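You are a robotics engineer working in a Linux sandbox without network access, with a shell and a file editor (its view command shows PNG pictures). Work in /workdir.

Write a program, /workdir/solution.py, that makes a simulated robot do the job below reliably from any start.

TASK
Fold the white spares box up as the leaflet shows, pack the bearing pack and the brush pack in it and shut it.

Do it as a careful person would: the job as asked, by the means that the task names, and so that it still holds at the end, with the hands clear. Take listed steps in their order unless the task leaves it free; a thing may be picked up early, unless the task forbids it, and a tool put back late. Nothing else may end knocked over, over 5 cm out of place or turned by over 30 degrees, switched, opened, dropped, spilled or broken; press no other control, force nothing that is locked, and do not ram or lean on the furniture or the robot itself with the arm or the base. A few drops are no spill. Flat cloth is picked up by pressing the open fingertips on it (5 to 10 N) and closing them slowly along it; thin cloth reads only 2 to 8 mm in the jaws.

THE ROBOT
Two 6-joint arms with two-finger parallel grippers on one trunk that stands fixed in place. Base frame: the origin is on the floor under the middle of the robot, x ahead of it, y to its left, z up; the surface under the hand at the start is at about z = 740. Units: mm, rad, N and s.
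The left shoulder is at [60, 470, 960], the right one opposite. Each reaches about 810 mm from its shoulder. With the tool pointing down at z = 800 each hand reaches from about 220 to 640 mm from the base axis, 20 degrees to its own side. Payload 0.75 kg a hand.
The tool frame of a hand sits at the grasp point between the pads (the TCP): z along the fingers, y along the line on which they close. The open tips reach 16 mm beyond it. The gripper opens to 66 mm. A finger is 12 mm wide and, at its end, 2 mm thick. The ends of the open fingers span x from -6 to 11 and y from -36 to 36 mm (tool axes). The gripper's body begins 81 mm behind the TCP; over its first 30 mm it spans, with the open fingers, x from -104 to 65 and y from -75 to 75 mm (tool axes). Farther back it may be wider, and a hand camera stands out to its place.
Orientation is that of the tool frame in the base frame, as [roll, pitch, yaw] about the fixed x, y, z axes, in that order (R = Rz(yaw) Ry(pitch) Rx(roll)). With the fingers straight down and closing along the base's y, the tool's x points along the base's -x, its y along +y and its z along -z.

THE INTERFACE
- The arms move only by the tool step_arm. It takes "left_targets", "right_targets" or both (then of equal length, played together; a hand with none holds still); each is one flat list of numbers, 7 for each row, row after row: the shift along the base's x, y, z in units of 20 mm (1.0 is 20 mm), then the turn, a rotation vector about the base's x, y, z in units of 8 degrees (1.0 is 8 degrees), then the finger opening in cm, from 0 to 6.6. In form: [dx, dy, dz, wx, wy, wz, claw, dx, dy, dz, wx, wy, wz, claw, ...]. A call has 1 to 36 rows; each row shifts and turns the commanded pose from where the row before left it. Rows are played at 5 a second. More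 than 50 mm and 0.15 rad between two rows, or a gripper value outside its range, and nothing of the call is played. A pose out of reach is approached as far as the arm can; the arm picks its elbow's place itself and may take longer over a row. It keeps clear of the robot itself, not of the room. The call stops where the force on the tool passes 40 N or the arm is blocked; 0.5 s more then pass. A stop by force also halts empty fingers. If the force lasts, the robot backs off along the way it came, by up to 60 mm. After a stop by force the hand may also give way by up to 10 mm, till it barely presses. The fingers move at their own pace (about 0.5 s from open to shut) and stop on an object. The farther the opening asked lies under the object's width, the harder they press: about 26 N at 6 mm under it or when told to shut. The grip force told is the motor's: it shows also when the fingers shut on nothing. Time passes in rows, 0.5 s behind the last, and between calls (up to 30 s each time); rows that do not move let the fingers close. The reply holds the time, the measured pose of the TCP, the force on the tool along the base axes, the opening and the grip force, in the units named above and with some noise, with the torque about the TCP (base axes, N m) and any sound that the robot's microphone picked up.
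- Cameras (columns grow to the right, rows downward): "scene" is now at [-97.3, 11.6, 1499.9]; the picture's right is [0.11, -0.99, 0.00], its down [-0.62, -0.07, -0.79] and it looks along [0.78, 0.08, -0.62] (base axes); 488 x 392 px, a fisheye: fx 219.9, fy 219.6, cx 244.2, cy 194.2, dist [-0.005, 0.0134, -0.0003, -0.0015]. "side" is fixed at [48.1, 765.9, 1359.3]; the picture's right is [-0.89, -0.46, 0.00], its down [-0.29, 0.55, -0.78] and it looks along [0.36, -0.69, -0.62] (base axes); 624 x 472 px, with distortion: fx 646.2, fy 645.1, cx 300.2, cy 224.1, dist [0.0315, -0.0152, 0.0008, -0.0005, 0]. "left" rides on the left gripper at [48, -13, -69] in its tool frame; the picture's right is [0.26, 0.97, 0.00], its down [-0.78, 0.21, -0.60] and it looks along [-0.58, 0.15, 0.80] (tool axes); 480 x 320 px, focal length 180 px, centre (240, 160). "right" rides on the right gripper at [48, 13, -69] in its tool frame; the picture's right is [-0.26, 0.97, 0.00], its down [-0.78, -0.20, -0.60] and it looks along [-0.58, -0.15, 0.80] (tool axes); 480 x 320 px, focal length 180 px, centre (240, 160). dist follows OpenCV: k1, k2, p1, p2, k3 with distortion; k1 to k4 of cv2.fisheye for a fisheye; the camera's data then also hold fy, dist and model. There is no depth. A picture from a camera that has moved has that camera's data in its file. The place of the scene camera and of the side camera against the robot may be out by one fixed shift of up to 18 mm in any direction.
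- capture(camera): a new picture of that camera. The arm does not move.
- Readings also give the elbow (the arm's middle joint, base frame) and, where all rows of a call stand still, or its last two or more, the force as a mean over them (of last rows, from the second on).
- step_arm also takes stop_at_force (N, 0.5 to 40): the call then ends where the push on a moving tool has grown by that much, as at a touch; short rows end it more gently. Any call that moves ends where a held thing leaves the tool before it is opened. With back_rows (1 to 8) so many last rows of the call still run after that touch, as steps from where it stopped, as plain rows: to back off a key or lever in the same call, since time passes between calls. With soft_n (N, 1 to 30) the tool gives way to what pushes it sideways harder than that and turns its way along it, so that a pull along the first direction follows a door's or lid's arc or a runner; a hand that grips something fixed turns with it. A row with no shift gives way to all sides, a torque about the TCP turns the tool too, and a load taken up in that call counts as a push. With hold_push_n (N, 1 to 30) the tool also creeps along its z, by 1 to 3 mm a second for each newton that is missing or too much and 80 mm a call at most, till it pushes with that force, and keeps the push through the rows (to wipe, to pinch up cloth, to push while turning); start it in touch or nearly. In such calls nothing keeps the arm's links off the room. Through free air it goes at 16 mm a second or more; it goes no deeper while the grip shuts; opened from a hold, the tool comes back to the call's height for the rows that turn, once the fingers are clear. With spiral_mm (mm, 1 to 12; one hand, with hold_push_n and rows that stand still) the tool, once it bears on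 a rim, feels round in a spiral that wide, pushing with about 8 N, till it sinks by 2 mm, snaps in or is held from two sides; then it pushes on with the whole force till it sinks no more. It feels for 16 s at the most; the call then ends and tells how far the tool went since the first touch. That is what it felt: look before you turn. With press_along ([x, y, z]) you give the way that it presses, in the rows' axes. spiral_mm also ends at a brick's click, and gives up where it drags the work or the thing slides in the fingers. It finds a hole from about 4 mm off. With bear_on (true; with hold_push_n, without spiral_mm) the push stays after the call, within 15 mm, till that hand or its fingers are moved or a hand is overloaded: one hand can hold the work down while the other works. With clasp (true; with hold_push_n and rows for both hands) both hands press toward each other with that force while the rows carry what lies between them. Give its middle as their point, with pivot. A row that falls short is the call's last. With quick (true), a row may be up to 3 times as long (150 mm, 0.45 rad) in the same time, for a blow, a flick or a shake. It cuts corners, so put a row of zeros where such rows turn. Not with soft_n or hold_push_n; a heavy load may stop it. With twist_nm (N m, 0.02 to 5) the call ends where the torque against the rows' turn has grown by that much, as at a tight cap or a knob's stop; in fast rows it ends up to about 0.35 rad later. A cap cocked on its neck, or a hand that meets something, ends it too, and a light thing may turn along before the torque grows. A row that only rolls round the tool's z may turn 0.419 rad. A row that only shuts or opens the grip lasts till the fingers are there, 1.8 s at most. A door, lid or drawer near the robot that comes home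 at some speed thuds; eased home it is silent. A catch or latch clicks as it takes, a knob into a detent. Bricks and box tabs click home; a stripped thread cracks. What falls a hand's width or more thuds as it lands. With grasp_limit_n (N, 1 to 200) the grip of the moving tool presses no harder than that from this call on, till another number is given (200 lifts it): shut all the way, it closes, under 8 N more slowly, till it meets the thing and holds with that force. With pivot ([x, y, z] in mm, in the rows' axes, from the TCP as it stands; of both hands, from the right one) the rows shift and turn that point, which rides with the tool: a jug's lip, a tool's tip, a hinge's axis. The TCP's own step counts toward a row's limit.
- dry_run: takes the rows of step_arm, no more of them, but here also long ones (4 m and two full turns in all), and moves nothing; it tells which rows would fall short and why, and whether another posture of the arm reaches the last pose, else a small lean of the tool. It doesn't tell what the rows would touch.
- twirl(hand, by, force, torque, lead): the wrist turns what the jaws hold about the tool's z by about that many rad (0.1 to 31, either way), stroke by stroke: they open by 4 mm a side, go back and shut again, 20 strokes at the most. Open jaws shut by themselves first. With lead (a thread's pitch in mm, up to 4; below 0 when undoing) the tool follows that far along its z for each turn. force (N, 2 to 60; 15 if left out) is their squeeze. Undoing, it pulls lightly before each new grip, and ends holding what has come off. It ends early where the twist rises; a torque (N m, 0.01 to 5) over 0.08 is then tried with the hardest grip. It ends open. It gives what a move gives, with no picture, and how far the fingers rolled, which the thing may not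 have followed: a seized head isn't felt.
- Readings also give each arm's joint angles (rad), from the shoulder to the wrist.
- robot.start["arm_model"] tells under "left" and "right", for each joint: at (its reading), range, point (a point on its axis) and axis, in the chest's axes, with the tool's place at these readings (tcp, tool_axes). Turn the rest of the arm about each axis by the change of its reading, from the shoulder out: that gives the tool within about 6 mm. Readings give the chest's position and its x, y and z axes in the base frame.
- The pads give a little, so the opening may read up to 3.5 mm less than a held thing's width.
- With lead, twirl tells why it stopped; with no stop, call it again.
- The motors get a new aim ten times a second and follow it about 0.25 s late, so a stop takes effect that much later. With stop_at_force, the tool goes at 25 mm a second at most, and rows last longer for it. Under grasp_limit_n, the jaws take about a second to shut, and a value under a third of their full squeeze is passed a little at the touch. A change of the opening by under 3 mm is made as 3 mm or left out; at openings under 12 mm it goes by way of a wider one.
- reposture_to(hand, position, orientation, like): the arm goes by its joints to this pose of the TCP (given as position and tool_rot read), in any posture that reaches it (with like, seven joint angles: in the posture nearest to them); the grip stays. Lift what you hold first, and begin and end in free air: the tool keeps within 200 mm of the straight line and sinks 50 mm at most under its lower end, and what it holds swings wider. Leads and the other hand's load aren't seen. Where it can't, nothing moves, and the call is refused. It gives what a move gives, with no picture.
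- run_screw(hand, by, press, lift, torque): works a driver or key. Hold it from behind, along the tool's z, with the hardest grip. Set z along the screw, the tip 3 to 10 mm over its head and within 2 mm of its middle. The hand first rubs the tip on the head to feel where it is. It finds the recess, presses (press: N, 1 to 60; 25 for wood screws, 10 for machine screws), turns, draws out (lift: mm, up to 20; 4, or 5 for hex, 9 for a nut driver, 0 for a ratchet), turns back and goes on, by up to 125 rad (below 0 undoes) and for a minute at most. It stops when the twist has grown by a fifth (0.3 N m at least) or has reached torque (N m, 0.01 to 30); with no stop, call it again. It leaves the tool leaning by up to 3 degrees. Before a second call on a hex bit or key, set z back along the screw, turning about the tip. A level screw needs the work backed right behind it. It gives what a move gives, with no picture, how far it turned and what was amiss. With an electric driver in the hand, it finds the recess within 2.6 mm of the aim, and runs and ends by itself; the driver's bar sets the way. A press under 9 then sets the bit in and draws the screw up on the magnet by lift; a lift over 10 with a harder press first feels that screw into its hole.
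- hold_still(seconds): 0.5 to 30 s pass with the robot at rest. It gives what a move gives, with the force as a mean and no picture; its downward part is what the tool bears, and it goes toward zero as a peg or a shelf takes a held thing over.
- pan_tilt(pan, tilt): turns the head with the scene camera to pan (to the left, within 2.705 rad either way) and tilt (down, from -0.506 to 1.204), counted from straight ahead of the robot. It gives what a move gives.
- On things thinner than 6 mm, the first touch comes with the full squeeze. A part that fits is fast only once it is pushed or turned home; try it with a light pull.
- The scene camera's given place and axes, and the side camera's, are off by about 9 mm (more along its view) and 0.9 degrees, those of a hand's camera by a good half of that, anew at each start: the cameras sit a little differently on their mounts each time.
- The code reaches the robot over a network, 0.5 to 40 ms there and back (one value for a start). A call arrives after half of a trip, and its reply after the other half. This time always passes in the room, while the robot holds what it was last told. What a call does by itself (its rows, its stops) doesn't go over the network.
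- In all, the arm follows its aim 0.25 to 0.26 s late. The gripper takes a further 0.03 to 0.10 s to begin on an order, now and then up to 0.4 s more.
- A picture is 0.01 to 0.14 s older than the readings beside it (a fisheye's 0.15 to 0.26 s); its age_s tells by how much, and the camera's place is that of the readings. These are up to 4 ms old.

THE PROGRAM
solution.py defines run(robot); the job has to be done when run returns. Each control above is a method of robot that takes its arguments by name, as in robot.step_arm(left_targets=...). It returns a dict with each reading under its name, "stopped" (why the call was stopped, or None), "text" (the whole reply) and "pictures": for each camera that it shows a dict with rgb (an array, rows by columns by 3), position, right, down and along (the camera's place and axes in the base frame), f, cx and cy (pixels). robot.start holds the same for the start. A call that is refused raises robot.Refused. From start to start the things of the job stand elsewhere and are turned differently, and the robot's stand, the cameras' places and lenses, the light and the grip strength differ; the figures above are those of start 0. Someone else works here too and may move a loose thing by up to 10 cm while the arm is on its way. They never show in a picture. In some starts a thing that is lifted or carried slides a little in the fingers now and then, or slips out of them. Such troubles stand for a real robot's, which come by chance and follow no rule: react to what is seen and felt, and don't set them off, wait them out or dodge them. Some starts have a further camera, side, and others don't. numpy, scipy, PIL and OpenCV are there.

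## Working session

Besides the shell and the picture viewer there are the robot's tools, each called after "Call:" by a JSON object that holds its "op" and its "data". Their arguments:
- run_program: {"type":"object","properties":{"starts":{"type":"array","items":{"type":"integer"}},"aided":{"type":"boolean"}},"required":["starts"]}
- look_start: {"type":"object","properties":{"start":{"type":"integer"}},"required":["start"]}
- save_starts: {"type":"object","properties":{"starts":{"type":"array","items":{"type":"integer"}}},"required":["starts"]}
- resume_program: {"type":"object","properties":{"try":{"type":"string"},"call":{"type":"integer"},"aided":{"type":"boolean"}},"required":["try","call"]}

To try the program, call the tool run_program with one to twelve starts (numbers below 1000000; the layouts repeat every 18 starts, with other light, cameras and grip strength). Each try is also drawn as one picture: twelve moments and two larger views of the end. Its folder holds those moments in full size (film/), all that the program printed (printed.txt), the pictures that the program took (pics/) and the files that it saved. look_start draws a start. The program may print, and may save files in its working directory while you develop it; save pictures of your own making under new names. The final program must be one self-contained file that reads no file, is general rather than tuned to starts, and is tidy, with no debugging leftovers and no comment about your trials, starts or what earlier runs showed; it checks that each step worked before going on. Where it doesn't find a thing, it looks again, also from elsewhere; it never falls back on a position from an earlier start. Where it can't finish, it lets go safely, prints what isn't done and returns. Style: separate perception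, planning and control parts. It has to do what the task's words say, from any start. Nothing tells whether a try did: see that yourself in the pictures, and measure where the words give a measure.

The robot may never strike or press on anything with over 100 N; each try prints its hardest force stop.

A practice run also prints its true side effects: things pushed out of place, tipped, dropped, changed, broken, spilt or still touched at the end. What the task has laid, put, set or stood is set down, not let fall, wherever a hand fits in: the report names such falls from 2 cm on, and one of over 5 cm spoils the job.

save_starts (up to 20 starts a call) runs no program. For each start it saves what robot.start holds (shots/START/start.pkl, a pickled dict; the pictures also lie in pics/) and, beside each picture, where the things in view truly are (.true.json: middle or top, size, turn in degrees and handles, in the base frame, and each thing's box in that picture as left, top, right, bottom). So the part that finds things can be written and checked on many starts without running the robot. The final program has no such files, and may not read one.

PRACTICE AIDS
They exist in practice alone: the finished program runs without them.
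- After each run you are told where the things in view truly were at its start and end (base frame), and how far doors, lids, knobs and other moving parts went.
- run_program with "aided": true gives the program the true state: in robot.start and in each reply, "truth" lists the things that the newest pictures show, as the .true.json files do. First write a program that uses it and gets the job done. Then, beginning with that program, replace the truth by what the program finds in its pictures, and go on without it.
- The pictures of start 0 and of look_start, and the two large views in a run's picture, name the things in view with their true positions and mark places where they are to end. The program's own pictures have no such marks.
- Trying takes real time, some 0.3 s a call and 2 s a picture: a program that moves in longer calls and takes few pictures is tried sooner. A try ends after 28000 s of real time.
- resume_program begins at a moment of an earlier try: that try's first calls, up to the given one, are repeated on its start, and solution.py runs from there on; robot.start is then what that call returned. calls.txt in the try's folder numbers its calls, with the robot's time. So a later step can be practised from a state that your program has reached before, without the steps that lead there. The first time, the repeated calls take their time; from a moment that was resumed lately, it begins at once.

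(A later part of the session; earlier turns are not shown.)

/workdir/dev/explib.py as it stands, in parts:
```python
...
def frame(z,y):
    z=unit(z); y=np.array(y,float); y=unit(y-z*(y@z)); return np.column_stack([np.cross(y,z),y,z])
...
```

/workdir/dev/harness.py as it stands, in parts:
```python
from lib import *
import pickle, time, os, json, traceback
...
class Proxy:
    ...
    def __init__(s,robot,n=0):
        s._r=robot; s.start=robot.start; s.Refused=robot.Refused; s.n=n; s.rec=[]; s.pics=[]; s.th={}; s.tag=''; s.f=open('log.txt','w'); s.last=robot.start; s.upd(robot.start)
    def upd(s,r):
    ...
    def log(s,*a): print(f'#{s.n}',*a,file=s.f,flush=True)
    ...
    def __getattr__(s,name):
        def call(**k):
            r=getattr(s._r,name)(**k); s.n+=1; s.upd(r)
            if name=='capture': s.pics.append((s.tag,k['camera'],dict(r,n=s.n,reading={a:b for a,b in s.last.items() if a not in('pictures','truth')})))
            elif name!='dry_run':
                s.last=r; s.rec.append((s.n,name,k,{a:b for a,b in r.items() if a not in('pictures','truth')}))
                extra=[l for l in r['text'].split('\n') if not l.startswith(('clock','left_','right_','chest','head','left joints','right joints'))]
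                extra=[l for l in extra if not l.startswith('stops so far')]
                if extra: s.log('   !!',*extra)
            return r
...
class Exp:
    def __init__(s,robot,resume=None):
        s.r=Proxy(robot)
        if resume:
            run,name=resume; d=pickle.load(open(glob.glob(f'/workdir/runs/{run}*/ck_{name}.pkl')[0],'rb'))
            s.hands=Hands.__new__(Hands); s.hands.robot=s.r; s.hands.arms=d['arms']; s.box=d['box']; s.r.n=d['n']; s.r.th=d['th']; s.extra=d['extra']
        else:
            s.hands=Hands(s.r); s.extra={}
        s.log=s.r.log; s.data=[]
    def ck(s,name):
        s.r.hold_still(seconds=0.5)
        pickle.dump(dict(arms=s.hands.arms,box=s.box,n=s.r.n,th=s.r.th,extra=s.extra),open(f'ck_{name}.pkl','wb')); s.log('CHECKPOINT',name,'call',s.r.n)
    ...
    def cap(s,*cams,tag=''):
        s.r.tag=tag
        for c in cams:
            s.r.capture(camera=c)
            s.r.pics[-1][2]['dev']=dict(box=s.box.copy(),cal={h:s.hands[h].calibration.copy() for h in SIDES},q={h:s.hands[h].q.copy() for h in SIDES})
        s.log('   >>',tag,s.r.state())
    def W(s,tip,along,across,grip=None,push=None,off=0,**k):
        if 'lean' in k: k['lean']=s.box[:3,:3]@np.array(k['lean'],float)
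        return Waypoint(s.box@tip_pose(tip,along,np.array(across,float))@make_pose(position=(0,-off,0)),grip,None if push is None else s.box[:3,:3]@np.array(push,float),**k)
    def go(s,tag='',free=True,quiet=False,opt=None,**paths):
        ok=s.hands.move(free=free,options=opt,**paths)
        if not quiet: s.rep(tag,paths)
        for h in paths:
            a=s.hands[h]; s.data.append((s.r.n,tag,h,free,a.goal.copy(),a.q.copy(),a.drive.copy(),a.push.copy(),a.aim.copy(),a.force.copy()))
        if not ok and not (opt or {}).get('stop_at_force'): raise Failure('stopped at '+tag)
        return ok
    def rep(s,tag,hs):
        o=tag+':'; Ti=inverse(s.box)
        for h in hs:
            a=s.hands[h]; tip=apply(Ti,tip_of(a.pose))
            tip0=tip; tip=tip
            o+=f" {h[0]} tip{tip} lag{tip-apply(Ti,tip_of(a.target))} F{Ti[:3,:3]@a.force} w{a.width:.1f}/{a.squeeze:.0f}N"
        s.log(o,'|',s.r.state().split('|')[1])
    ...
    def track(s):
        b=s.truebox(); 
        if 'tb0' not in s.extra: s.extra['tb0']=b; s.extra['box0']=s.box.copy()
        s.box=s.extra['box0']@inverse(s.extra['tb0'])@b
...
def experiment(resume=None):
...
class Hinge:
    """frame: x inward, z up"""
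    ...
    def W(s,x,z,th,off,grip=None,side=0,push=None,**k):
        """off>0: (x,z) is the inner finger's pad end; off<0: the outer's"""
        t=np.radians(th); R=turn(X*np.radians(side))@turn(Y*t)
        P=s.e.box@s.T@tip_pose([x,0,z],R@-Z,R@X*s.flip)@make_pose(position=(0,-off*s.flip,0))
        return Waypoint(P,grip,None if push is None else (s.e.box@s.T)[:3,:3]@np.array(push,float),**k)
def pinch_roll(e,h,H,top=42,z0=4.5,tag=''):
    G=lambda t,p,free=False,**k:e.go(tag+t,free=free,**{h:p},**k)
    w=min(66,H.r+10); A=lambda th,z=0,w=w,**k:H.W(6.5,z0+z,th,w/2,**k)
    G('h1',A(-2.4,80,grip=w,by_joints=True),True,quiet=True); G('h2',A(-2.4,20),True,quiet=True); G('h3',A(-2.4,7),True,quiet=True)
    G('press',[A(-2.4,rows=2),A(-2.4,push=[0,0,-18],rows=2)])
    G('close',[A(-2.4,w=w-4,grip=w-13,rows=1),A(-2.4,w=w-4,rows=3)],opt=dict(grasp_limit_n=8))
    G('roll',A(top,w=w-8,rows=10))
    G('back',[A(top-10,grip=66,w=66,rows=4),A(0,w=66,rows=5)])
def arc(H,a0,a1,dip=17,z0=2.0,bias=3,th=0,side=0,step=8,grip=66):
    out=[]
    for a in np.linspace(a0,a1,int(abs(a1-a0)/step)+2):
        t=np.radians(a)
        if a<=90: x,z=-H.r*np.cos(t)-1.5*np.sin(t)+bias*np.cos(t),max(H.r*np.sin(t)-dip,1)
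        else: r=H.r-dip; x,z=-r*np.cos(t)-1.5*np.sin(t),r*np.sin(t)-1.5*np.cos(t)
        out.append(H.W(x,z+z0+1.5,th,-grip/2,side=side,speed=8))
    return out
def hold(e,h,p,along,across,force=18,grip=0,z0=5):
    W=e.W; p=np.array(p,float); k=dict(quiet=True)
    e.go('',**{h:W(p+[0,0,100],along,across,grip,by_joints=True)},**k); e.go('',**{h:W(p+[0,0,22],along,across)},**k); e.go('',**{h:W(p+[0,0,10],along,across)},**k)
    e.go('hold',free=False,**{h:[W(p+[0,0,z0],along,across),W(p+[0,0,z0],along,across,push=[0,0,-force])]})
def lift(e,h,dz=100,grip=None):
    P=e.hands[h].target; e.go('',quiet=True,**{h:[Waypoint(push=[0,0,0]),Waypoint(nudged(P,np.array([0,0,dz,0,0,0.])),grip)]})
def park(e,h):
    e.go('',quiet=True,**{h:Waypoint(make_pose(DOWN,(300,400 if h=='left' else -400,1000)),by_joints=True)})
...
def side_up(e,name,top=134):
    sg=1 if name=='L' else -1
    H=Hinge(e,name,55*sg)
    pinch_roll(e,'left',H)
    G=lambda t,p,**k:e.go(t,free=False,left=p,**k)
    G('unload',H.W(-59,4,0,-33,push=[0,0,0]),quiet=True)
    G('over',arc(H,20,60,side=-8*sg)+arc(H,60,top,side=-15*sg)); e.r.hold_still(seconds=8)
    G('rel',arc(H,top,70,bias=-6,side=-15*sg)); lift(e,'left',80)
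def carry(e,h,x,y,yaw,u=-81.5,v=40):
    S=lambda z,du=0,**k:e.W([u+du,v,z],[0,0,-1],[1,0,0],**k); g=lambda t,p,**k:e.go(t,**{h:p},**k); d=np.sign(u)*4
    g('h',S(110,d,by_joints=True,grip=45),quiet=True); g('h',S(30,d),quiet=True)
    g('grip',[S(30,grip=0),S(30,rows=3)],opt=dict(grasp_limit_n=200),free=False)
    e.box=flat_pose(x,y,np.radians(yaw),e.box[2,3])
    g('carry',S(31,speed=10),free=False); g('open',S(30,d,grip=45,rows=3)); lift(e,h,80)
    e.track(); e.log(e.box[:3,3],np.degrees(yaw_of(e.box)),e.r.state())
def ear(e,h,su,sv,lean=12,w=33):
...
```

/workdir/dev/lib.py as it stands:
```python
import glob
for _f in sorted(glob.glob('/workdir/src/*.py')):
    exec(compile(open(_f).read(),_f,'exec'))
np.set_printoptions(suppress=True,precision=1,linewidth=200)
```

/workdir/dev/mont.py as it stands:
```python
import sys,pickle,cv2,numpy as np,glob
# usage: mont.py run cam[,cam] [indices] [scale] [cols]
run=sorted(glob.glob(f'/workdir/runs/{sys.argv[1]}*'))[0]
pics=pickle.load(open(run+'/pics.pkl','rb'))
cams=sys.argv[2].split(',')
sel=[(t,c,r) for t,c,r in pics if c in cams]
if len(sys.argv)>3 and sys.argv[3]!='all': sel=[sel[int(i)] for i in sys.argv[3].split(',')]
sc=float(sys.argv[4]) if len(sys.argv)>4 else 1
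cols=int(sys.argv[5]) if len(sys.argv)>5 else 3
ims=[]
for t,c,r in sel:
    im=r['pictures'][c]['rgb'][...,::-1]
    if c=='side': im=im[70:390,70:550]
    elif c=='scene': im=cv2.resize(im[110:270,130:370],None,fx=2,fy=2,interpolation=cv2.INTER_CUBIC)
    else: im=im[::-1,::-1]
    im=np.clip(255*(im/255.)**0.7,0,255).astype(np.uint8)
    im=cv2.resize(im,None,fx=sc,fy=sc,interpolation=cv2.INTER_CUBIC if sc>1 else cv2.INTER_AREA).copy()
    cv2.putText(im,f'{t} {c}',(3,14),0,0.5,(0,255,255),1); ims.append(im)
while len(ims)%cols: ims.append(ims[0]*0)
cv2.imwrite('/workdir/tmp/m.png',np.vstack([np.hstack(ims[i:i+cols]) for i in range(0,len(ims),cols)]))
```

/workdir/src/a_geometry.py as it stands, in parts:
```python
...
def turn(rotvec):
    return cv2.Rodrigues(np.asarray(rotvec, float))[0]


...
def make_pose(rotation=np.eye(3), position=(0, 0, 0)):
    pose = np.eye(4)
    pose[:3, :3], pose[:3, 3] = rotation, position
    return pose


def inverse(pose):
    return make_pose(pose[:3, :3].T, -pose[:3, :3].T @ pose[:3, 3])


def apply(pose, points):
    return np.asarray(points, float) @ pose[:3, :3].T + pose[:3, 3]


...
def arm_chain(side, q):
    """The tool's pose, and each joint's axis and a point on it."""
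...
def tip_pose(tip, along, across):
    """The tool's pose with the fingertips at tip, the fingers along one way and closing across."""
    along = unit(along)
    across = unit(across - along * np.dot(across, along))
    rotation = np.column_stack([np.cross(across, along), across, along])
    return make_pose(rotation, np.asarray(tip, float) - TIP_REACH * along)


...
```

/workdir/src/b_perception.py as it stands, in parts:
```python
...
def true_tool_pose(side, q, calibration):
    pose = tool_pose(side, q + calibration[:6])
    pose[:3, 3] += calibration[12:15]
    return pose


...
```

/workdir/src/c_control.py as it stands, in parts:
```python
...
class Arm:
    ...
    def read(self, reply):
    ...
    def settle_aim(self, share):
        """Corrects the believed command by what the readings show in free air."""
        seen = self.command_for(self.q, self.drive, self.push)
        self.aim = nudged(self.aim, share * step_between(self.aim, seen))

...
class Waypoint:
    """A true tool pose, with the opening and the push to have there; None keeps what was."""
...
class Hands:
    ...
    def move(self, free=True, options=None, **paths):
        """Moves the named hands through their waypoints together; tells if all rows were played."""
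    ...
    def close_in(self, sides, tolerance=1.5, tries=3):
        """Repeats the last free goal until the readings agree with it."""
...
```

View /workdir/tmp/m.png

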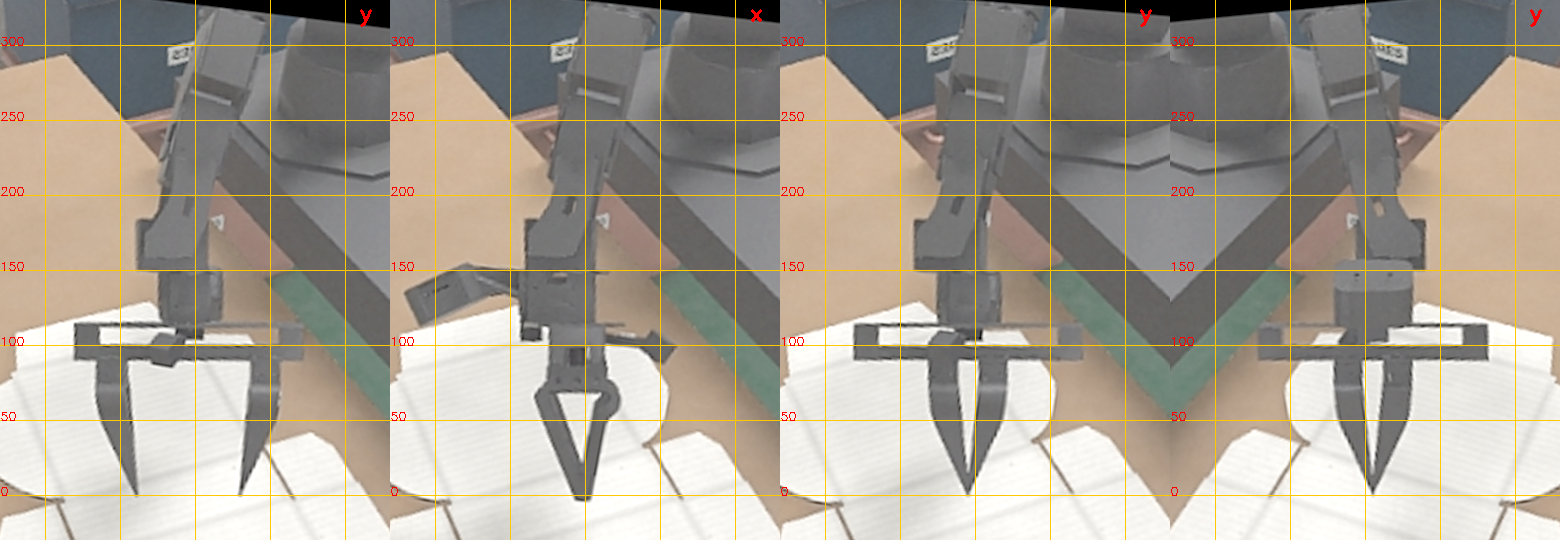

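```bash
cd /workdir; cat > src/a_model.py <<'EOF'


# ------------------------------------------------------------------------------------------------
# Models of the box and of the hands
# ------------------------------------------------------------------------------------------------

TABLE_Z, BOARD = 740.0, 2.9


def mirrored(half):
    return half + [(-x, y) for x, y in half[::-1]]


class Panel:
    """One panel of the blank: its outline when flat, and the crease that joins it to its parent."""

    def __init__(self, parent, hinge, outward, outline, flip=(1, 1)):
        self.parent = parent
        self.hinge = np.r_[np.multiply(hinge, flip), BOARD / 2]
        self.outward = np.r_[np.multiply(outward, flip), 0.0]
        self.axis = np.cross(self.outward, Z)
        self.outline = np.multiply(outline, flip, dtype=float)[::flip[0] * flip[1]]
        self.depth = ((self.outline - self.hinge[:2]) @ self.outward[:2]).max()


def blank_panels():
    """All panels, parents first. Outlines run counter-clockwise as seen from the inside."""
    panels = {"floor": Panel(None, (0, 0), (1, 0), mirrored([(81.5, -81.6), (81.5, 81.6)]))}
    for name, hinge, outward, parent, half in (
            ("front wall", -81.6, -1, "floor", [(83, -136.7), (83, -81.6)]),
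            ("wall top", -136.7, -1, "front wall", [(79.5, -143.4), (79.5, -136.7)]),
            ("inner wall", -143.4, -1, "wall top", [(76.5, -198), (79.5, -143.4)]),
            ("back wall", 81.6, 1, "floor", [(82, 81.6), (82, 136.5)]),
            ("lid", 136.5, 1, "back wall", [(77, 136.5), (77, 290)]),
            ("lid flap", 290, 1, "lid", [(73.5, 290), (61.5, 338)])):
        panels[name] = Panel(parent, (0, hinge), (0, outward), mirrored(half))
    for side, x in (("left", -1), ("right", 1)):
        panels[f"{side} side"] = Panel(
            "floor", (81.5, 0), (1, 0), [(81.5, -79.5), (137.5, -79.5), (137.5, 79.5), (81.5, 79.5)], (x, 1))
        panels[f"{side} lid wing"] = Panel(
            "lid", (77, 214), (1, 0),
            [(77, 143), (90, 149), (100, 158), (112, 175), (124.5, 196), (124.5, 266), (77, 285)], (x, 1))
        for end, y in (("front", -1), ("back", 1)):
            panels[f"{side} {end} ear"] = Panel(
                f"{side} side", (110, 78.3), (0, 1),
                [(85, 78.3), (135.5, 78.3), (135.5, 119), (125.5, 139), (85, 139)], (x, y))
    return panels


PANELS = blank_panels()


def panel_poses(angles):
    """For each panel, the motion in the box frame that takes it from flat to these fold angles."""
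    poses = {None: np.eye(4)}
    for name, panel in PANELS.items():
        rotation = turn(panel.axis * np.radians(angles.get(name, 0.0)))
        poses[name] = poses[panel.parent] @ make_pose(rotation, panel.hinge - rotation @ panel.hinge)
    return poses


def outside_outline(outline, points):
    """How far flat points lie outside a convex outline; negative inside."""
    edges = np.roll(outline, -1, 0) - outline
    normals = np.c_[edges[:, 1], -edges[:, 0]] / np.linalg.norm(edges, axis=1)[:, None]
    return (points[..., :2] @ normals.T - (outline * normals).sum(1)).max(-1)


def hand_blocks(side, opening):
    """Blocks that enclose a hand, as (low corner, high corner) in the tool frame."""
    camera = -13 if side == "left" else 13
    blocks = [((-20, -77, 90), (28, 77, 116)), ((20, camera - 14, 83), (64, camera + 14, 112)),
              ((-42, -24, 100), (24, 24, 152)), ((-118, -26, 114), (-42, 26, 156)),
              ((-32, -32, 152), (32, 32, 235))]
    for low, high in ((0, 8), (8, 18), (18, 32), (32, 50), (50, 90)):
        middle = (low + high) / 2
        wide, inner, outer = 6 + 0.33 * middle, opening / 2 + 0.085 * middle, opening / 2 + 2 + min(middle / 2, 25)
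        blocks += [((-wide, inner, low), (wide, outer, high)), ((-wide, -outer, low), (wide, -inner, high))]
    return np.sort(np.array(blocks, float) * [1, 1, -1] + [0, 0, TIP_REACH], axis=1)


def outside_blocks(blocks, points):
    """The distance from each point to the nearest block; negative inside."""
    beyond = np.maximum(blocks[:, 0] - points[..., None, :], points[..., None, :] - blocks[:, 1])
    return (np.linalg.norm(np.maximum(beyond, 0), axis=-1) + np.minimum(beyond.max(-1), 0)).min(-1)


def block_points(blocks):
    shares = np.array(list(itertools.product((0, 0.5, 1), repeat=3)))
    return (blocks[:, None, 0] + shares * (blocks[:, None, 1] - blocks[:, None, 0])).reshape(-1, 3)
EOF
sed -i '/^TABLE_Z, BOARD = 740.0, 2.9$/d' src/b_perception.py
cat > dev/clear.py <<'EOF'
from lib import *
SHORT={'left side':'L','right side':'R','left front ear':'LF','right front ear':'RF','left back ear':'LB','right back ear':'RB','front wall':'F','wall top':'T','inner wall':'I','back wall':'B','lid':'D','left lid wing':'LW','right lid wing':'RW','lid flap':'K'}
LONG={v:k for k,v in SHORT.items()}
def body(a,q,g):
    P=true_tool_pose(a.side,q,a.calibration); B=hand_blocks(a.side,g); pts=apply(P,block_points(B))
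    _,_,j=arm_chain(a.side,q+a.calibration[:6]); fore=j[2]+np.linspace(0,1,10)[:,None]*(j[3]-j[2])
    return P,B,pts,fore,np.linalg.norm(j[3]-j[0])
def clearance(hands,paths,box,ang):
    steps={h:hands.steps(hands[h],p) for h,p in paths.items()}; n=max(map(len,steps.values())); out={}
    def m(k,v): out[k]=min(out.get(k,1e9),v)
    poses=panel_poses(ang)
    for i in range(n):
        S={}
        for h in SIDES:
            a=hands[h]; q,g=steps[h][min(i,len(steps[h])-1)][:2] if h in steps else (a.goal,a.grip); S[h]=body(a,q,g)
            if h in steps:
                P,B,pts,fore,far=S[h]; m('reach',605.9-far); m('limit',100*min((q-JOINT_LOW).min(),(JOINT_HIGH-q).min())); m('sing',100*abs(q[4]))
                st=np.array([[[-300,-700,780],[190,700,830]]],float); m('stand',min(outside_blocks(st,pts).min(),outside_blocks(st,fore).min()-30))
                big=pts[:27*5]; m('table',big[:,2].min()-740)
                for k,p in PANELS.items():
                    l=apply(inverse(box@poses[k]),big); m('body-'+SHORT.get(k,k),np.hypot(np.maximum(outside_outline(p.outline,l),0),np.maximum(abs(l[:,2]-1.45)-1.45,0)).min())
        for h,o in (SIDES,SIDES[::-1]):
            m('hands',outside_blocks(S[o][1],apply(inverse(S[o][0]),S[h][2])).min()); m('hands',outside_blocks(S[o][1],apply(inverse(S[o][0]),S[h][3])).min()-30)
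    lim={'reach':12,'limit':10,'sing':15}
    return ' '.join(f'{k}={v:.0f}' for k,v in out.items() if v<lim.get(k,18))
class Fake:
    Refused=Exception
    def __init__(s): s.start={}
    def __getattr__(s,n): return lambda **k:{'text':'','stopped':None,'pictures':{}}
EOF
python3 - <<'EOF'
s=open('dev/harness.py').read()
s=s.replace("from lib import *","from clear import *",1)
s=s.replace("        ok=s.hands.move(free=free,options=opt,**paths)","""        c=clearance(s.hands,paths,s.box,s.ang if s.dry else {k:t['now'] for k,t in s.r.th.items() if 'now' in t})
        if c: s.log('   CLEAR',tag,c)
        if s.dry:
            for h,p in paths.items():
                a=s.hands[h]; a.goal,a.grip,a.push,a.drive=s.hands.steps(a,p)[-1]; a.q=a.goal; a.width=a.grip
            return True
        ok=s.hands.move(free=free,options=opt,**paths)""")
s=s.replace("        s.log=s.r.log; s.data=[]","""        s.log=s.r.log; s.data=[]; s.dry=isinstance(robot,Fake); s.ang={k:t['now'] for k,t in s.r.th.items() if 'now' in t}
        if s.dry: s.log=print; s.r.f=open('/dev/null','w'); s.cap=s.ck=s.finish=s.track=lambda *a,**k:None
        for a in s.hands.arms.values(): a.__dict__.setdefault('squeeze',0)
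    def set(s,**k): s.ang.update({LONG[n]:v for n,v in k.items()})""")
s=s.replace("s.f=open('log.txt','w')","s.f=open('log.txt' if not isinstance(robot,Fake) else '/dev/null','w')")
s=s.replace("        if name=='capture': s.pics","        if isinstance(s._r,Fake): pass\n            elif name=='capture': s.pics")
s=s.replace("def hold(e,h,p,along,across,force=18","def hold(e,h,p,along,across,force=16")
s=s.replace("e.go('',**{h:W(p+[0,0,100]","e.go('hover-hold',**{h:W(p+[0,0,100]")
open('dev/harness.py','w').write(s)
open('dev/dry.py','w').write('''import sys; sys.path[:0]=['/workdir/dev','/workdir']
import solution, clear
solution.run(clear.Fake())
''')
EOF
cat > solution.py <<'EOF'
import sys; sys.path.insert(0,'/workdir/dev')
from harness import *
@experiment(('015','flat'))
def run(e):
    park(e,'left')
    hold(e,'right',[0,-65,0],[0.1,0.8,-1],[0,1,0]); e.track()
    side_up(e,'L'); e.set(L=80); e.track(); side_up(e,'R'); e.set(R=80)
    lift(e,'right'); park(e,'right'); e.track()
    carry(e,'left',400,15,0); e.cap('side',tag='sides')
    e.ck('sides')
    hold(e,'left',[0,112,0],[0.1,-0.5,-1],[0,1,0])
    ear(e,'right',-1,-1); e.cap('side',tag='LF'); ear(e,'right',1,-1); e.cap('side','right',tag='RF')
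    lift(e,'left'); park(e,'left')
    hold(e,'right',[0,-112,0],[0.1,0.5,-1],[0,1,0]); e.track()
    ear(e,'left',-1,1); ear(e,'left',1,1); lift(e,'right'); e.cap('side','left',tag='ears'); e.track()
    e.ck('ears')
EOF
python3 dev/dry.py
```

```text
   CLEAR h3 stand=12
   CLEAR press stand=11
   CLEAR close stand=13
   CLEAR roll hands=-2
   CLEAR back stand=15 hands=-2
   CLEAR unload stand=15
FAILURE the left hand can't get to [477. 145. 775.]
```

```bash
cd /workdir; cat >> dev/harness.py <<'EOF'
def SH(e,name,v=55): sg=1 if name=='L' else -1; return Hinge(e,name,v*sg,sg),sg
def over(e,name,top=134,lean=15):
    H,sg=SH(e,name,62); G=lambda t,p,**k:e.go(t,left=p,**k)
    G('h1',H.W(-64,90,0,-33,66,side=-lean*sg,by_joints=True),quiet=True); G('h2',H.W(-64,10,0,-33,side=-lean*sg),quiet=True)
    G('over',arc(H,20,top,side=-lean*sg),free=False); e.r.hold_still(seconds=8)
    G('rel',arc(H,top,70,bias=-6,side=-lean*sg),free=False); lift(e,'left',80); e.set(**{name:80})
EOF
cat > solution.py <<'EOF'
import sys; sys.path.insert(0,'/workdir/dev')
from harness import *
@experiment(('015','flat'))
def run(e):
    for n in 'LR':
        pinch_roll(e,'left',SH(e,n)[0]); lift(e,'left',70); e.track()
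    park(e,'left')
    hold(e,'right',[0,-65,0],[0.1,0.8,-1],[0,1,0]); e.track()
    over(e,'L'); e.track(); over(e,'R')
    lift(e,'right'); park(e,'right'); e.track()
    carry(e,'left',400,15,0); e.cap('side',tag='sides')
    e.ck('sides')
    hold(e,'left',[0,112,0],[0.1,-0.5,-1],[0,1,0])
    ear(e,'right',-1,-1); e.cap('side',tag='LF'); ear(e,'right',1,-1); e.cap('side','right',tag='RF')
    lift(e,'left'); park(e,'left')
    hold(e,'right',[0,-112,0],[0.1,0.5,-1],[0,1,0]); e.track()
    ear(e,'left',-1,1); ear(e,'left',1,1); lift(e,'right'); e.cap('side','left',tag='ears'); e.track()
    e.ck('ears')
EOF
python3 dev/dry.py
```

```text
   CLEAR h3 stand=12
   CLEAR press stand=11
   CLEAR close stand=13
   CLEAR back stand=15
   CLEAR  stand=15
   CLEAR h2 stand=7
   CLEAR over stand=14
[400.   15.  739.5] 0.0 box [394.0, 80.0, 741.0] yaw 6.0 tilt 0 | 
```

Call:
{"op": "resume_program", "data": {"try": "runs/015_start7", "call": 49, "aided": true}}

```text
start 7: the program ran to its end; ended at 278 s after 88 calls; force stops 0; side effects: none; picture: runs/018_start7/film.png
truly, at the start (base frame, mm): white spares box middle [476.0, 82.0, 741.0], turned 12.0 degrees; bearing pack middle [326.0, -228.0, 748.0], turned 3.0 degrees; white spares box inside top [475.0, 83.0, 743.0], turned 12.0 degrees; brush pack middle [459.0, -205.0, 748.0], turned 6.0 degrees; white spares box left front ear middle [392.0, -46.0, 741.0], turned to -0.0 degrees (shut 90.0, open 0.0); white spares box left back ear middle [346.0, 164.0, 741.0], turned to 0.0 degrees (shut 90.0, open 0.0); white spares box inner wall middle [512.0, -85.0, 741.0], turned to -0.0 degrees (shut 90.0, open 0.0); white spares box left side middle [369.0, 59.0, 741.0], turned to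 -0.0 degrees (shut 90.0, open 0.0); white spares box wall top middle [506.0, -55.0, 741.0], turned to -0.0 degrees (shut 90.0, open 0.0); white spares box front wall middle [499.0, -25.0, 741.0], turned to -0.0 degrees (shut 90.0, open 0.0); white spares box left lid wing middle [334.0, 273.0, 741.0], turned to 0.0 degrees (shut 90.0, open 0.0); white spares box back wall middle [453.0, 189.0, 741.0], turned to -0.0 degrees (shut 90.0, open 0.0); white spares box lid middle [430.0, 290.0, 741.0], turned to 0.0 degrees (shut 90.0, open 0.0); white spares box right front ear middle [605.0, 0.0, 741.0], turned to -0.0 degrees (shut 90.0, open 0.0); white spares box right back ear middle [559.0, 210.0, 741.0], turned to 0.0 degrees (shut 90.0, open 0.0); white spares box right side middle [582.0, 105.0, 741.0], turned to -0.0 degrees (shut 90.0, open 0.0)
truly, at the end (base frame, mm): white spares box middle [426.0, 12.0, 742.0], turned -3.0 degrees; bearing pack middle [326.0, -228.0, 748.0], turned 3.0 degrees; white spares box inside top [426.0, 14.0, 743.0], turned -3.0 degrees; brush pack middle [459.0, -211.0, 748.0], turned 1.0 degrees; white spares box right back ear middle [529.0, 115.0, 763.0], turned to 0.2 degrees (shut 90.0, open 0.0); white spares box left front ear middle [334.0, -91.0, 769.0], turned to -1.3 degrees (shut 90.0, open 0.0); white spares box front wall middle [421.0, -97.0, 742.0], turned to 0.0 degrees (shut 90.0, open 0.0); white spares box wall top middle [419.0, -128.0, 742.0], turned to 1.0 degrees (shut 90.0, open 0.0); white spares box inner wall middle [418.0, -158.0, 742.0], turned to 0.8 degrees (shut 90.0, open 0.0); white spares box back wall middle [431.0, 122.0, 742.0], turned to -0.1 degrees (shut 90.0, open 0.0); white spares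 box right front ear middle [520.0, -100.0, 762.0], turned to -1.4 degrees (shut 90.0, open 0.0); white spares box right side middle [525.0, 8.0, 763.0], turned to 50.7 degrees (shut 90.0, open 0.0); white spares box left side middle [340.0, 16.0, 769.0], turned to 80.4 degrees (shut 90.0, open 0.0); white spares box right lid wing middle [534.0, 224.0, 742.0], turned to 0.4 degrees (shut 90.0, open 0.0); white spares box left back ear middle [345.0, 124.0, 769.0], turned to 1.4 degrees (shut 90.0, open 0.0); white spares box lid middle [436.0, 225.0, 741.0], turned to 0.1 degrees (shut 90.0, open 0.0)
truly, parts that move: white spares box left front ear turns from 90 (shut) to 0 (open) degrees: -0 at the start, -4.1 to 2.1 on the way, -1.3 at the end; white spares box left back ear turns from 90 (shut) to 0 (open) degrees: 0 at the start, -4.2 to 3.2 on the way, 1.4 at the end; white spares box inner wall turns from 90 (shut) to 0 (open) degrees: -0 at the start, -0 to 1.3 on the way, 0.8 at the end; white spares box left side turns from 90 (shut) to 0 (open) degrees: -0 at the start, -0 to 137.6 on the way, 80.4 at the end; white spares box wall top turns from 90 (shut) to 0 (open) degrees: -0 at the start, -0 to 1.1 on the way, 1 at the end; white spares box front wall turns from 90 (shut) to 0 (open) degrees: -0 at the start, -0.5 to 0.2 on the way, 0 at the end; white spares box left lid wing turns from 90 (shut) to 0 (open) degrees: 0 at the start, 0 to 0.2 on the way, 0.2 at the end; white spares box back wall turns from 90 (shut) to 0 (open) degrees: -0 at the start, -0.2 to 0.3 on the way, -0.1 at the end
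```

```bash
cd /workdir; grep -v CLEAR runs/018_start7/log.txt;  python3 dev/mont.py 018 left,right,side all 0.8 3
```

```text
#53 press: l tip[-107.8   55.5    3.1] lag[ 0.2  0.5 -0. ] F[ 1.1 -0.1 25.3] w65.8/0N |  
#54 close: l tip[-108.1   55.5    3. ] lag[-2.2  0.5 -0.2] F[-9.2  6.3 23.2] w63.0/6N |  
#55 roll: l tip[-97.3  55.8  24.4] lag[-0.8  0.8  0.5] F[-7.4  7.6 24.8] w58.0/6N |  L=51
#56 back: l tip[-109.4   54.7    4.7] lag[-1.4 -0.3  0.2] F[-0.7 -6.3  9.5] w65.5/0N |  L=22
#61 press: l tip[106.2  56.7   2.1] lag[-1.8  1.7 -1. ] F[-1.   1.4 25. ] w65.8/0N |  L=22
#62 close: l tip[105.2  56.5   2.4] lag[-0.8  1.5 -0.8] F[ 5.5 -2.9 14.2] w61.0/8N |  L=22
#63 roll: l tip[96.4 55.7 22.9] lag[-0.1  0.7 -1. ] F[ 4.5 -3.1  8.5] w52.6/0N |  L=22 R=14
#64 back: l tip[108.9  56.5   4. ] lag[ 0.9  1.5 -0.5] F[-2.8  3.2 18.1] w65.2/0N |  L=22 R=14
#70 hold: r tip[ -1.3 -64.2   4.3] lag[-1.3  0.8 -0.7] F[-6.9 -9.5 23.1] w0.0/25N |  L=22 R=14
#73 over: l tip[-25.8  58.7  31.7] lag[-3.3 -3.3 -0.9] F[-6.2  3.9  4. ] w65.8/2N |  L=132 R=14
#75 rel: l tip[-70.2  59.7  39.3] lag[ 0.9 -2.3  0.1] F[ 4.5 -4.7 -3.5] w65.5/0N |  L=79 R=14
#79 over: l tip[32.  61.2 41.6] lag[ 9.6 -0.8  9. ] F[ 7.9 -2.2  0.9] w66.1/2N |  L=79 R=108
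#81 rel: l tip[72.9 62.8 38.4] lag[ 1.8  0.8 -0.7] F[-5.3  3.8  1.7] w65.5/0N |  L=79 R=64
#87 grip: l tip[-79.3  40.2  29.9] lag[ 2.2  0.2 -0.1] F[-4.   4.   1.5] w1.7/33N |  L=89 R=63
#88 carry: l tip[-79.3  40.9  29.1] lag[ 2.2  0.9 -1.9] F[-3.5  5.1  0. ] w1.7/33N |  L=90 R=63
#89 open: l tip[-83.8  40.1  27.9] lag[ 1.7  0.1 -2.1] F[ 4.9 -6.4 -2.6] w44.8/0N |  L=79 R=63
#90 [404.8  14.7 739.5] 0.845308147025413 box [402.0, 13.0, 742.0] yaw 1.0 tilt 0 | L=79 R=63
#91    >> sides box [402.0, 13.0, 742.0] yaw 1.0 tilt 0 | L=79 R=63
#92 CHECKPOINT sides call 92
#96 hold: l tip[ -1.  112.2   5. ] lag[-1.   0.2 -0. ] F[-4.6  4.5 24. ] w0.0/26N |  L=79 R=63
#99 push: r tip[-80.2 -33.8  32. ] lag[-1.7 -0.5 -3. ] F[-5.8 -9.2  3.7] w64.1/0N |  LF=-4 LB=-4 I=1 L=138 T=1 R=63
#100 pinch: r tip[-72.2 -31.8  29.2] lag[-3.7 -1.5 -5.8] F[-6.2 -6.6  2.4] w32.2/0N |  LF=-1 LB=-1 I=1 L=132 T=1 R=63
#102 rel: r tip[-81.5 -95.1  39.3] lag[-3.   5.2  4.3] F[2.  7.  0.1] w65.8/0N |  LF=2 LB=-1 I=1 L=123 T=1 R=63
#104    >> LF box [410.0, 13.0, 742.0] yaw 3.0 tilt 0 | LF=1 LB=-1 I=1 L=80 T=1 R=63
#107 push: r tip[ 78.8 -34.7  32.4] lag[ 0.3 -1.4 -2.6] F[-8.2 -8.2 -0.3] w64.1/0N |  LF=1 LB=-1 I=1 L=80 T=1 RF=-2 R=50
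#108 pinch: r tip[ 70.1 -32.9  30.8] lag[ 1.6 -2.6 -4.2] F[ 9.3  9.2 -2.3] w33.3/0N |  LF=1 LB=-1 I=1 L=80 T=1 RF=-2 R=50
#110 rel: r tip[ 78.4 -99.9  35.4] lag[-0.1  0.4  0.4] F[ 8.2  5.4 -2.4] w66.1/0N |  LF=1 LB=-1 I=1 L=80 T=1 RF=-2 R=50
#113    >> RF box [410.0, 13.0, 741.0] yaw 3.0 tilt 0 | LF=1 LB=-1 I=1 L=80 T=1 RF=-2 R=50
#119 hold: r tip[  -0.5 -111.2    4.7] lag[-0.5  0.8 -0.3] F[-5.1 -8.8 22.9] w0.0/26N |  LF=1 LB=-1 I=1 L=80 T=1 RF=-2 R=50
#122 push: l tip[-79.2  35.2  30.3] lag[-0.7  1.9 -4.7] F[-5.4  7.9  4.5] w63.8/0N |  LF=-1 LB=-1 I=1 L=135 T=1 RF=-2 R=51
#123 pinch: l tip[-71.   33.   28.4] lag[-2.5  2.7 -6.6] F[-8.3  6.9  1.8] w32.2/0N |  LF=-1 LB=-1 I=1 L=127 T=1 RF=-2 R=51
#125 rel: l tip[-81.5  95.9  34.7] lag[-3.  -4.4 -0.3] F[ 1.  -6.3 -1.5] w65.5/0N |  LF=-1 LB=3 I=1 L=113 T=1 RF=-1 R=51
#129 push: l tip[79.6 32.4 32.4] lag[ 1.1 -0.9 -2.6] F[-7.8  6.7  1.8] w64.4/0N |  LF=-1 LB=1 I=1 L=80 T=1 RF=-1 R=51
#130 pinch: l tip[69.6 30.5 29.2] lag[ 1.1  0.2 -5.8] F[ 7.9 -7.9 -1.9] w32.8/0N |  LF=-1 LB=1 I=1 L=80 T=1 RF=-1 R=51
#132 rel: l tip[78.1 99.  32.4] lag[-0.4 -1.3 -2.6] F[ 7.5 -4.9 -2. ] w66.1/0N |  LF=-1 LB=1 I=1 L=80 T=1 RF=-1 R=51
#136    >> ears box [426.0, 12.0, 742.0] yaw -3.0 tilt 0 | LF=-1 LB=1 I=1 L=80 T=1 RF=-1 R=51
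#137 CHECKPOINT ears call 137
```

```bash
cd /workdir; cat >> dev/harness.py <<'EOF'
def insist(e,h,tag='insist',tol=1.5):
    if not e.dry: e.hands[h].settle_aim(0.8); e.hands.close_in([h],tol); e.rep(tag,[h])
def over(e,name,top=134,lean=15,a0=20):
    H,sg=SH(e,name,62); G=lambda t,p,**k:e.go(t,left=p,**k)
    G('h1',H.W(-64,90,0,-33,66,side=-lean*sg,by_joints=True),quiet=True); G('h2',H.W(-64,10,0,-33,side=-lean*sg),quiet=True)
    G('over',arc(H,a0,top,side=-lean*sg),free=False); insist(e,'left'); e.r.hold_still(seconds=8)
    G('rel',arc(H,top,70,bias=-6,side=-lean*sg),free=False); lift(e,'left',80); e.set(**{name:80})
def movepack(e,name,x,y,yaw=0):
    t=e.r.th[name]; g=lambda t,p,**k:e.go(t,right=p,**k)
    def P(c,a,z,**k): a=np.radians(a); return Waypoint(tip_pose([c[0],c[1],740+z],[0,0,-1],np.array([-np.sin(a),np.cos(a),0])),**k)
    c,a=t['centre'],t['yaw']
    g('h',P(c,a,100,grip=66,by_joints=True),quiet=True); g('h',P(c,a,35),quiet=True); g('down',P(c,a,8))
    g('grip',[P(c,a,8,grip=0),P(c,a,8,rows=3)],free=False,opt=dict(grasp_limit_n=200)); g('up',P(c,a,60)); g('to',P((x,y),yaw,40),quiet=True); g('put',P((x,y),yaw,7,speed=10),free=False)
    g('open',Waypoint(grip=66,rows=2),free=False,quiet=True); lift(e,'right')
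def flapW(e,name,ang,pt,indir,flip,**k):
    """tool pinching panel `name` at flat point pt, pointing along flat direction indir"""
    T=e.box@panel_poses({LONG[a]:b for a,b in ang.items()})[LONG[name]]
    return Waypoint(T@tip_pose([*pt,1.45],[*indir,0],Z*flip),**k)
def ear(e,h,su,sv,top=150,flip=1,S=83,r=42):
    sn='L' if su<0 else 'R'; n=sn+('F' if sv<0 else 'B'); g=lambda t,p,**k:e.go(t,**{h:p},**k)
    P=lambda a,up=0,**k:flapW(e,n,{sn:S,n:a},(su*(115+up),sv*(78.3+r)),(-su,0),flip,**k)
    g('h',P(0,80,grip=36,by_joints=True),quiet=True); g('h',P(0),quiet=True)
    g('grip',[P(0,grip=0),P(0,rows=3)],free=False,opt=dict(grasp_limit_n=200))
    for a0,a1 in ((0,50),(50,100),(100,top)):
        g(f'turn{a1}',[P(a) for a in np.linspace(a0,a1,8)[1:]],free=False)
        if not e.dry: e.log('   Tz',e.r.last[h+'_wrist_torque'],'dq',(e.hands[h].q-e.hands[h].goal)*1000)
    e.r.hold_still(seconds=8)
    g('back',[P(a) for a in np.linspace(top,92,8)[1:]],free=False)
    g('open',P(92,grip=24,rows=3),free=False); g('up',P(92,70)); e.set(**{n:90})
EOF
cat > solution.py <<'EOF'
import sys; sys.path.insert(0,'/workdir/dev')
from harness import *
@experiment(('018','sides'))
def run(e):
    movepack(e,'brush pack',470,-340); movepack(e,'bearing pack',330,-340)
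    park(e,'left')
    hold(e,'right',[0,-65,0],[0.1,0.8,-1],[0,1,0]); e.track()
    over(e,'R',lean=22,a0=50)
    lift(e,'right'); park(e,'right'); e.track()
    e.ck('sides')
    hold(e,'left',[0,112,0],[0.1,-0.5,-1],[0,1,0])
    ear(e,'right',-1,-1,flip=FL[0]); e.cap('side',tag='LF'); ear(e,'right',1,-1,flip=FL[1]); e.cap('side','right',tag='RF')
    lift(e,'left'); park(e,'left')
    hold(e,'right',[0,-112,0],[0.1,0.5,-1],[0,1,0]); e.track()
    ear(e,'left',-1,1,flip=FL[2]); ear(e,'left',1,1,flip=FL[3]); lift(e,'right'); e.cap('side','left',tag='ears'); e.track()
    e.ck('ears')
FL=[1,1,1,1]
EOF
python3 dev/dry.py; sed -i 's/^FL=.*/FL=[-1,-1,-1,-1]/' solution.py; echo; python3 dev/dry.py
```

```text
   CLEAR h reach=3
   CLEAR h reach=10
FAILURE the right hand can't reach [460. -37. 794.]

   CLEAR turn150 limit=3
   CLEAR back limit=10
   CLEAR h reach=3
   CLEAR h reach=10
FAILURE the right hand can't reach [466. -94. 794.]
```

```bash
cd /workdir; python3 - <<'EOF'
s=open('dev/harness.py').read()
s=s.replace("def ear(e,h,su,sv,top=150,flip=1,S=83,r=42):","def ear(e,h,su,sv,top=150,flip=1,S=87,r=40):")
open('dev/harness.py','w').write(s)
s=open('solution.py').read()
s=s.replace("    e.ck('sides')\n","    carry(e,'left',400,-30,0,v=55); e.ck('sides')\n").replace("lift(e,'left'); park(e,'left')\n","lift(e,'left'); park(e,'right'); e.track(); carry(e,'left',400,35,0,v=55)\n").replace("470,-340","450,-370").replace("330,-340","310,-370")
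open('solution.py','w').write(s)
EOF
for f in 1,1,1,1 -1,-1,-1,-1; do sed -i "s/^FL=.*/FL=[$f]/" solution.py; echo; python3 dev/dry.py; done
```

```text
[400.  -30.  739.5] 0.0 box [402.0, 13.0, 742.0] yaw 1.0 tilt 0 | L=79 R=63
[400.   35.  739.5] 0.0 box [402.0, 13.0, 742.0] yaw 1.0 tilt 0 | L=79 R=63
FAILURE the left hand can't reach [340.  81. 792.]

[400.  -30.  739.5] 0.0 box [402.0, 13.0, 742.0] yaw 1.0 tilt 0 | L=79 R=63
FAILURE the right hand can't reach [336. -74. 791.]
```

```bash
cd /workdir; sed -i "s/^FL=.*/FL=[1,1,-1,-1]/" solution.py; python3 dev/dry.py
```

```text
[400.  -30.  739.5] 0.0 box [402.0, 13.0, 742.0] yaw 1.0 tilt 0 | L=79 R=63
[400.   35.  739.5] 0.0 box [402.0, 13.0, 742.0] yaw 1.0 tilt 0 | L=79 R=63
```

Call:
{"op": "resume_program", "data": {"try": "runs/018_start7", "call": 92, "aided": true}}

```text
start 7: the program ran to its end; ended at 397 s after 103 calls; force stops 0; side effects: none; picture: runs/019_start7/film.png
truly, at the start (base frame, mm): white spares box middle [476.0, 82.0, 741.0], turned 12.0 degrees; bearing pack middle [326.0, -228.0, 748.0], turned 3.0 degrees; white spares box inside top [475.0, 83.0, 743.0], turned 12.0 degrees; brush pack middle [459.0, -205.0, 748.0], turned 6.0 degrees; white spares box left front ear middle [392.0, -46.0, 741.0], turned to -0.0 degrees (shut 90.0, open 0.0); white spares box left back ear middle [346.0, 164.0, 741.0], turned to 0.0 degrees (shut 90.0, open 0.0); white spares box inner wall middle [512.0, -85.0, 741.0], turned to -0.0 degrees (shut 90.0, open 0.0); white spares box left side middle [369.0, 59.0, 741.0], turned to -0.0 degrees (shut 90.0, open 0.0); white spares box wall top middle [506.0, -55.0, 741.0], turned to -0.0 degrees (shut 90.0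, open 0.0); white spares box front wall middle [499.0, -25.0, 741.0], turned to -0.0 degrees (shut 90.0, open 0.0); white spares box left lid wing middle [334.0, 273.0, 741.0], turned to 0.0 degrees (shut 90.0, open 0.0); white spares box back wall middle [453.0, 189.0, 741.0], turned to -0.0 degrees (shut 90.0, open 0.0); white spares box lid middle [430.0, 290.0, 741.0], turned to 0.0 degrees (shut 90.0, open 0.0); white spares box right front ear middle [605.0, 0.0, 741.0], turned to -0.0 degrees (shut 90.0, open 0.0); white spares box right back ear middle [559.0, 210.0, 741.0], turned to 0.0 degrees (shut 90.0, open 0.0); white spares box right side middle [582.0, 105.0, 741.0], turned to -0.0 degrees (shut 90.0, open 0.0)
truly, at the end (base frame, mm): white spares box middle [403.0, 28.0, 742.0], turned 0.0 degrees; bearing pack middle [311.0, -375.0, 748.0], turned 0.0 degrees; white spares box inside top [403.0, 30.0, 743.0], turned 0.0 degrees; brush pack middle [452.0, -373.0, 748.0], turned 0.0 degrees; white spares box right back ear middle [460.0, 107.0, 774.0], turned to 89.5 degrees (shut 90.0, open 0.0); white spares box right front ear middle [461.0, -50.0, 774.0], turned to 89.0 degrees (shut 90.0, open 0.0); white spares box left front ear middle [346.0, -50.0, 774.0], turned to 89.3 degrees (shut 90.0, open 0.0); white spares box front wall middle [404.0, -81.0, 742.0], turned to 0.0 degrees (shut 90.0, open 0.0); white spares box right side middle [489.0, 29.0, 769.0], turned to 79.8 degrees (shut 90.0, open 0.0); white spares box wall top middle [404.0, -112.0, 742.0], turned to 0.6 degrees (shut 90.0, open 0.0); white spares box inner wall middle [404.0, -142.0, 742.0], turned to -0.0 degrees (shut 90.0, open 0.0); white spares box back wall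 middle [402.0, 138.0, 742.0], turned to -0.1 degrees (shut 90.0, open 0.0); white spares box left back ear middle [345.0, 107.0, 774.0], turned to 88.5 degrees (shut 90.0, open 0.0); white spares box left side middle [316.0, 28.0, 769.0], turned to 79.3 degrees (shut 90.0, open 0.0); white spares box lid middle [402.0, 242.0, 741.0], turned to 0.1 degrees (shut 90.0, open 0.0); white spares box right lid wing middle [500.0, 246.0, 742.0], turned to 0.8 degrees (shut 90.0, open 0.0)
truly, parts that move: white spares box left front ear turns from 90 (shut) to 0 (open) degrees: -0 at the start, -0.8 to 150.9 on the way, 89.3 at the end; white spares box left back ear turns from 90 (shut) to 0 (open) degrees: 0 at the start, -0.3 to 149.4 on the way, 88.5 at the end; white spares box inner wall turns from 90 (shut) to 0 (open) degrees: -0 at the start, -0.1 to -0 on the way, -0 at the end; white spares box left side turns from 90 (shut) to 0 (open) degrees: -0 at the start, -0 to 134.3 on the way, 79.3 at the end; white spares box wall top turns from 90 (shut) to 0 (open) degrees: -0 at the start, -0.1 to 0.6 on the way, 0.6 at the end; white spares box front wall turns from 90 (shut) to 0 (open) degrees: -0 at the start, -0.1 to 2.2 on the way, 0 at the end; white spares box left lid wing turns from 90 (shut) to 0 (open) degrees: 0 at the start, 0 to 0.2 on the way, 0.2 at the end; white spares box back wall turns from 90 (shut) to 0 (open) degrees: -0 at the start, -1.6 to 2.1 on the way, -0.1 at the end
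```

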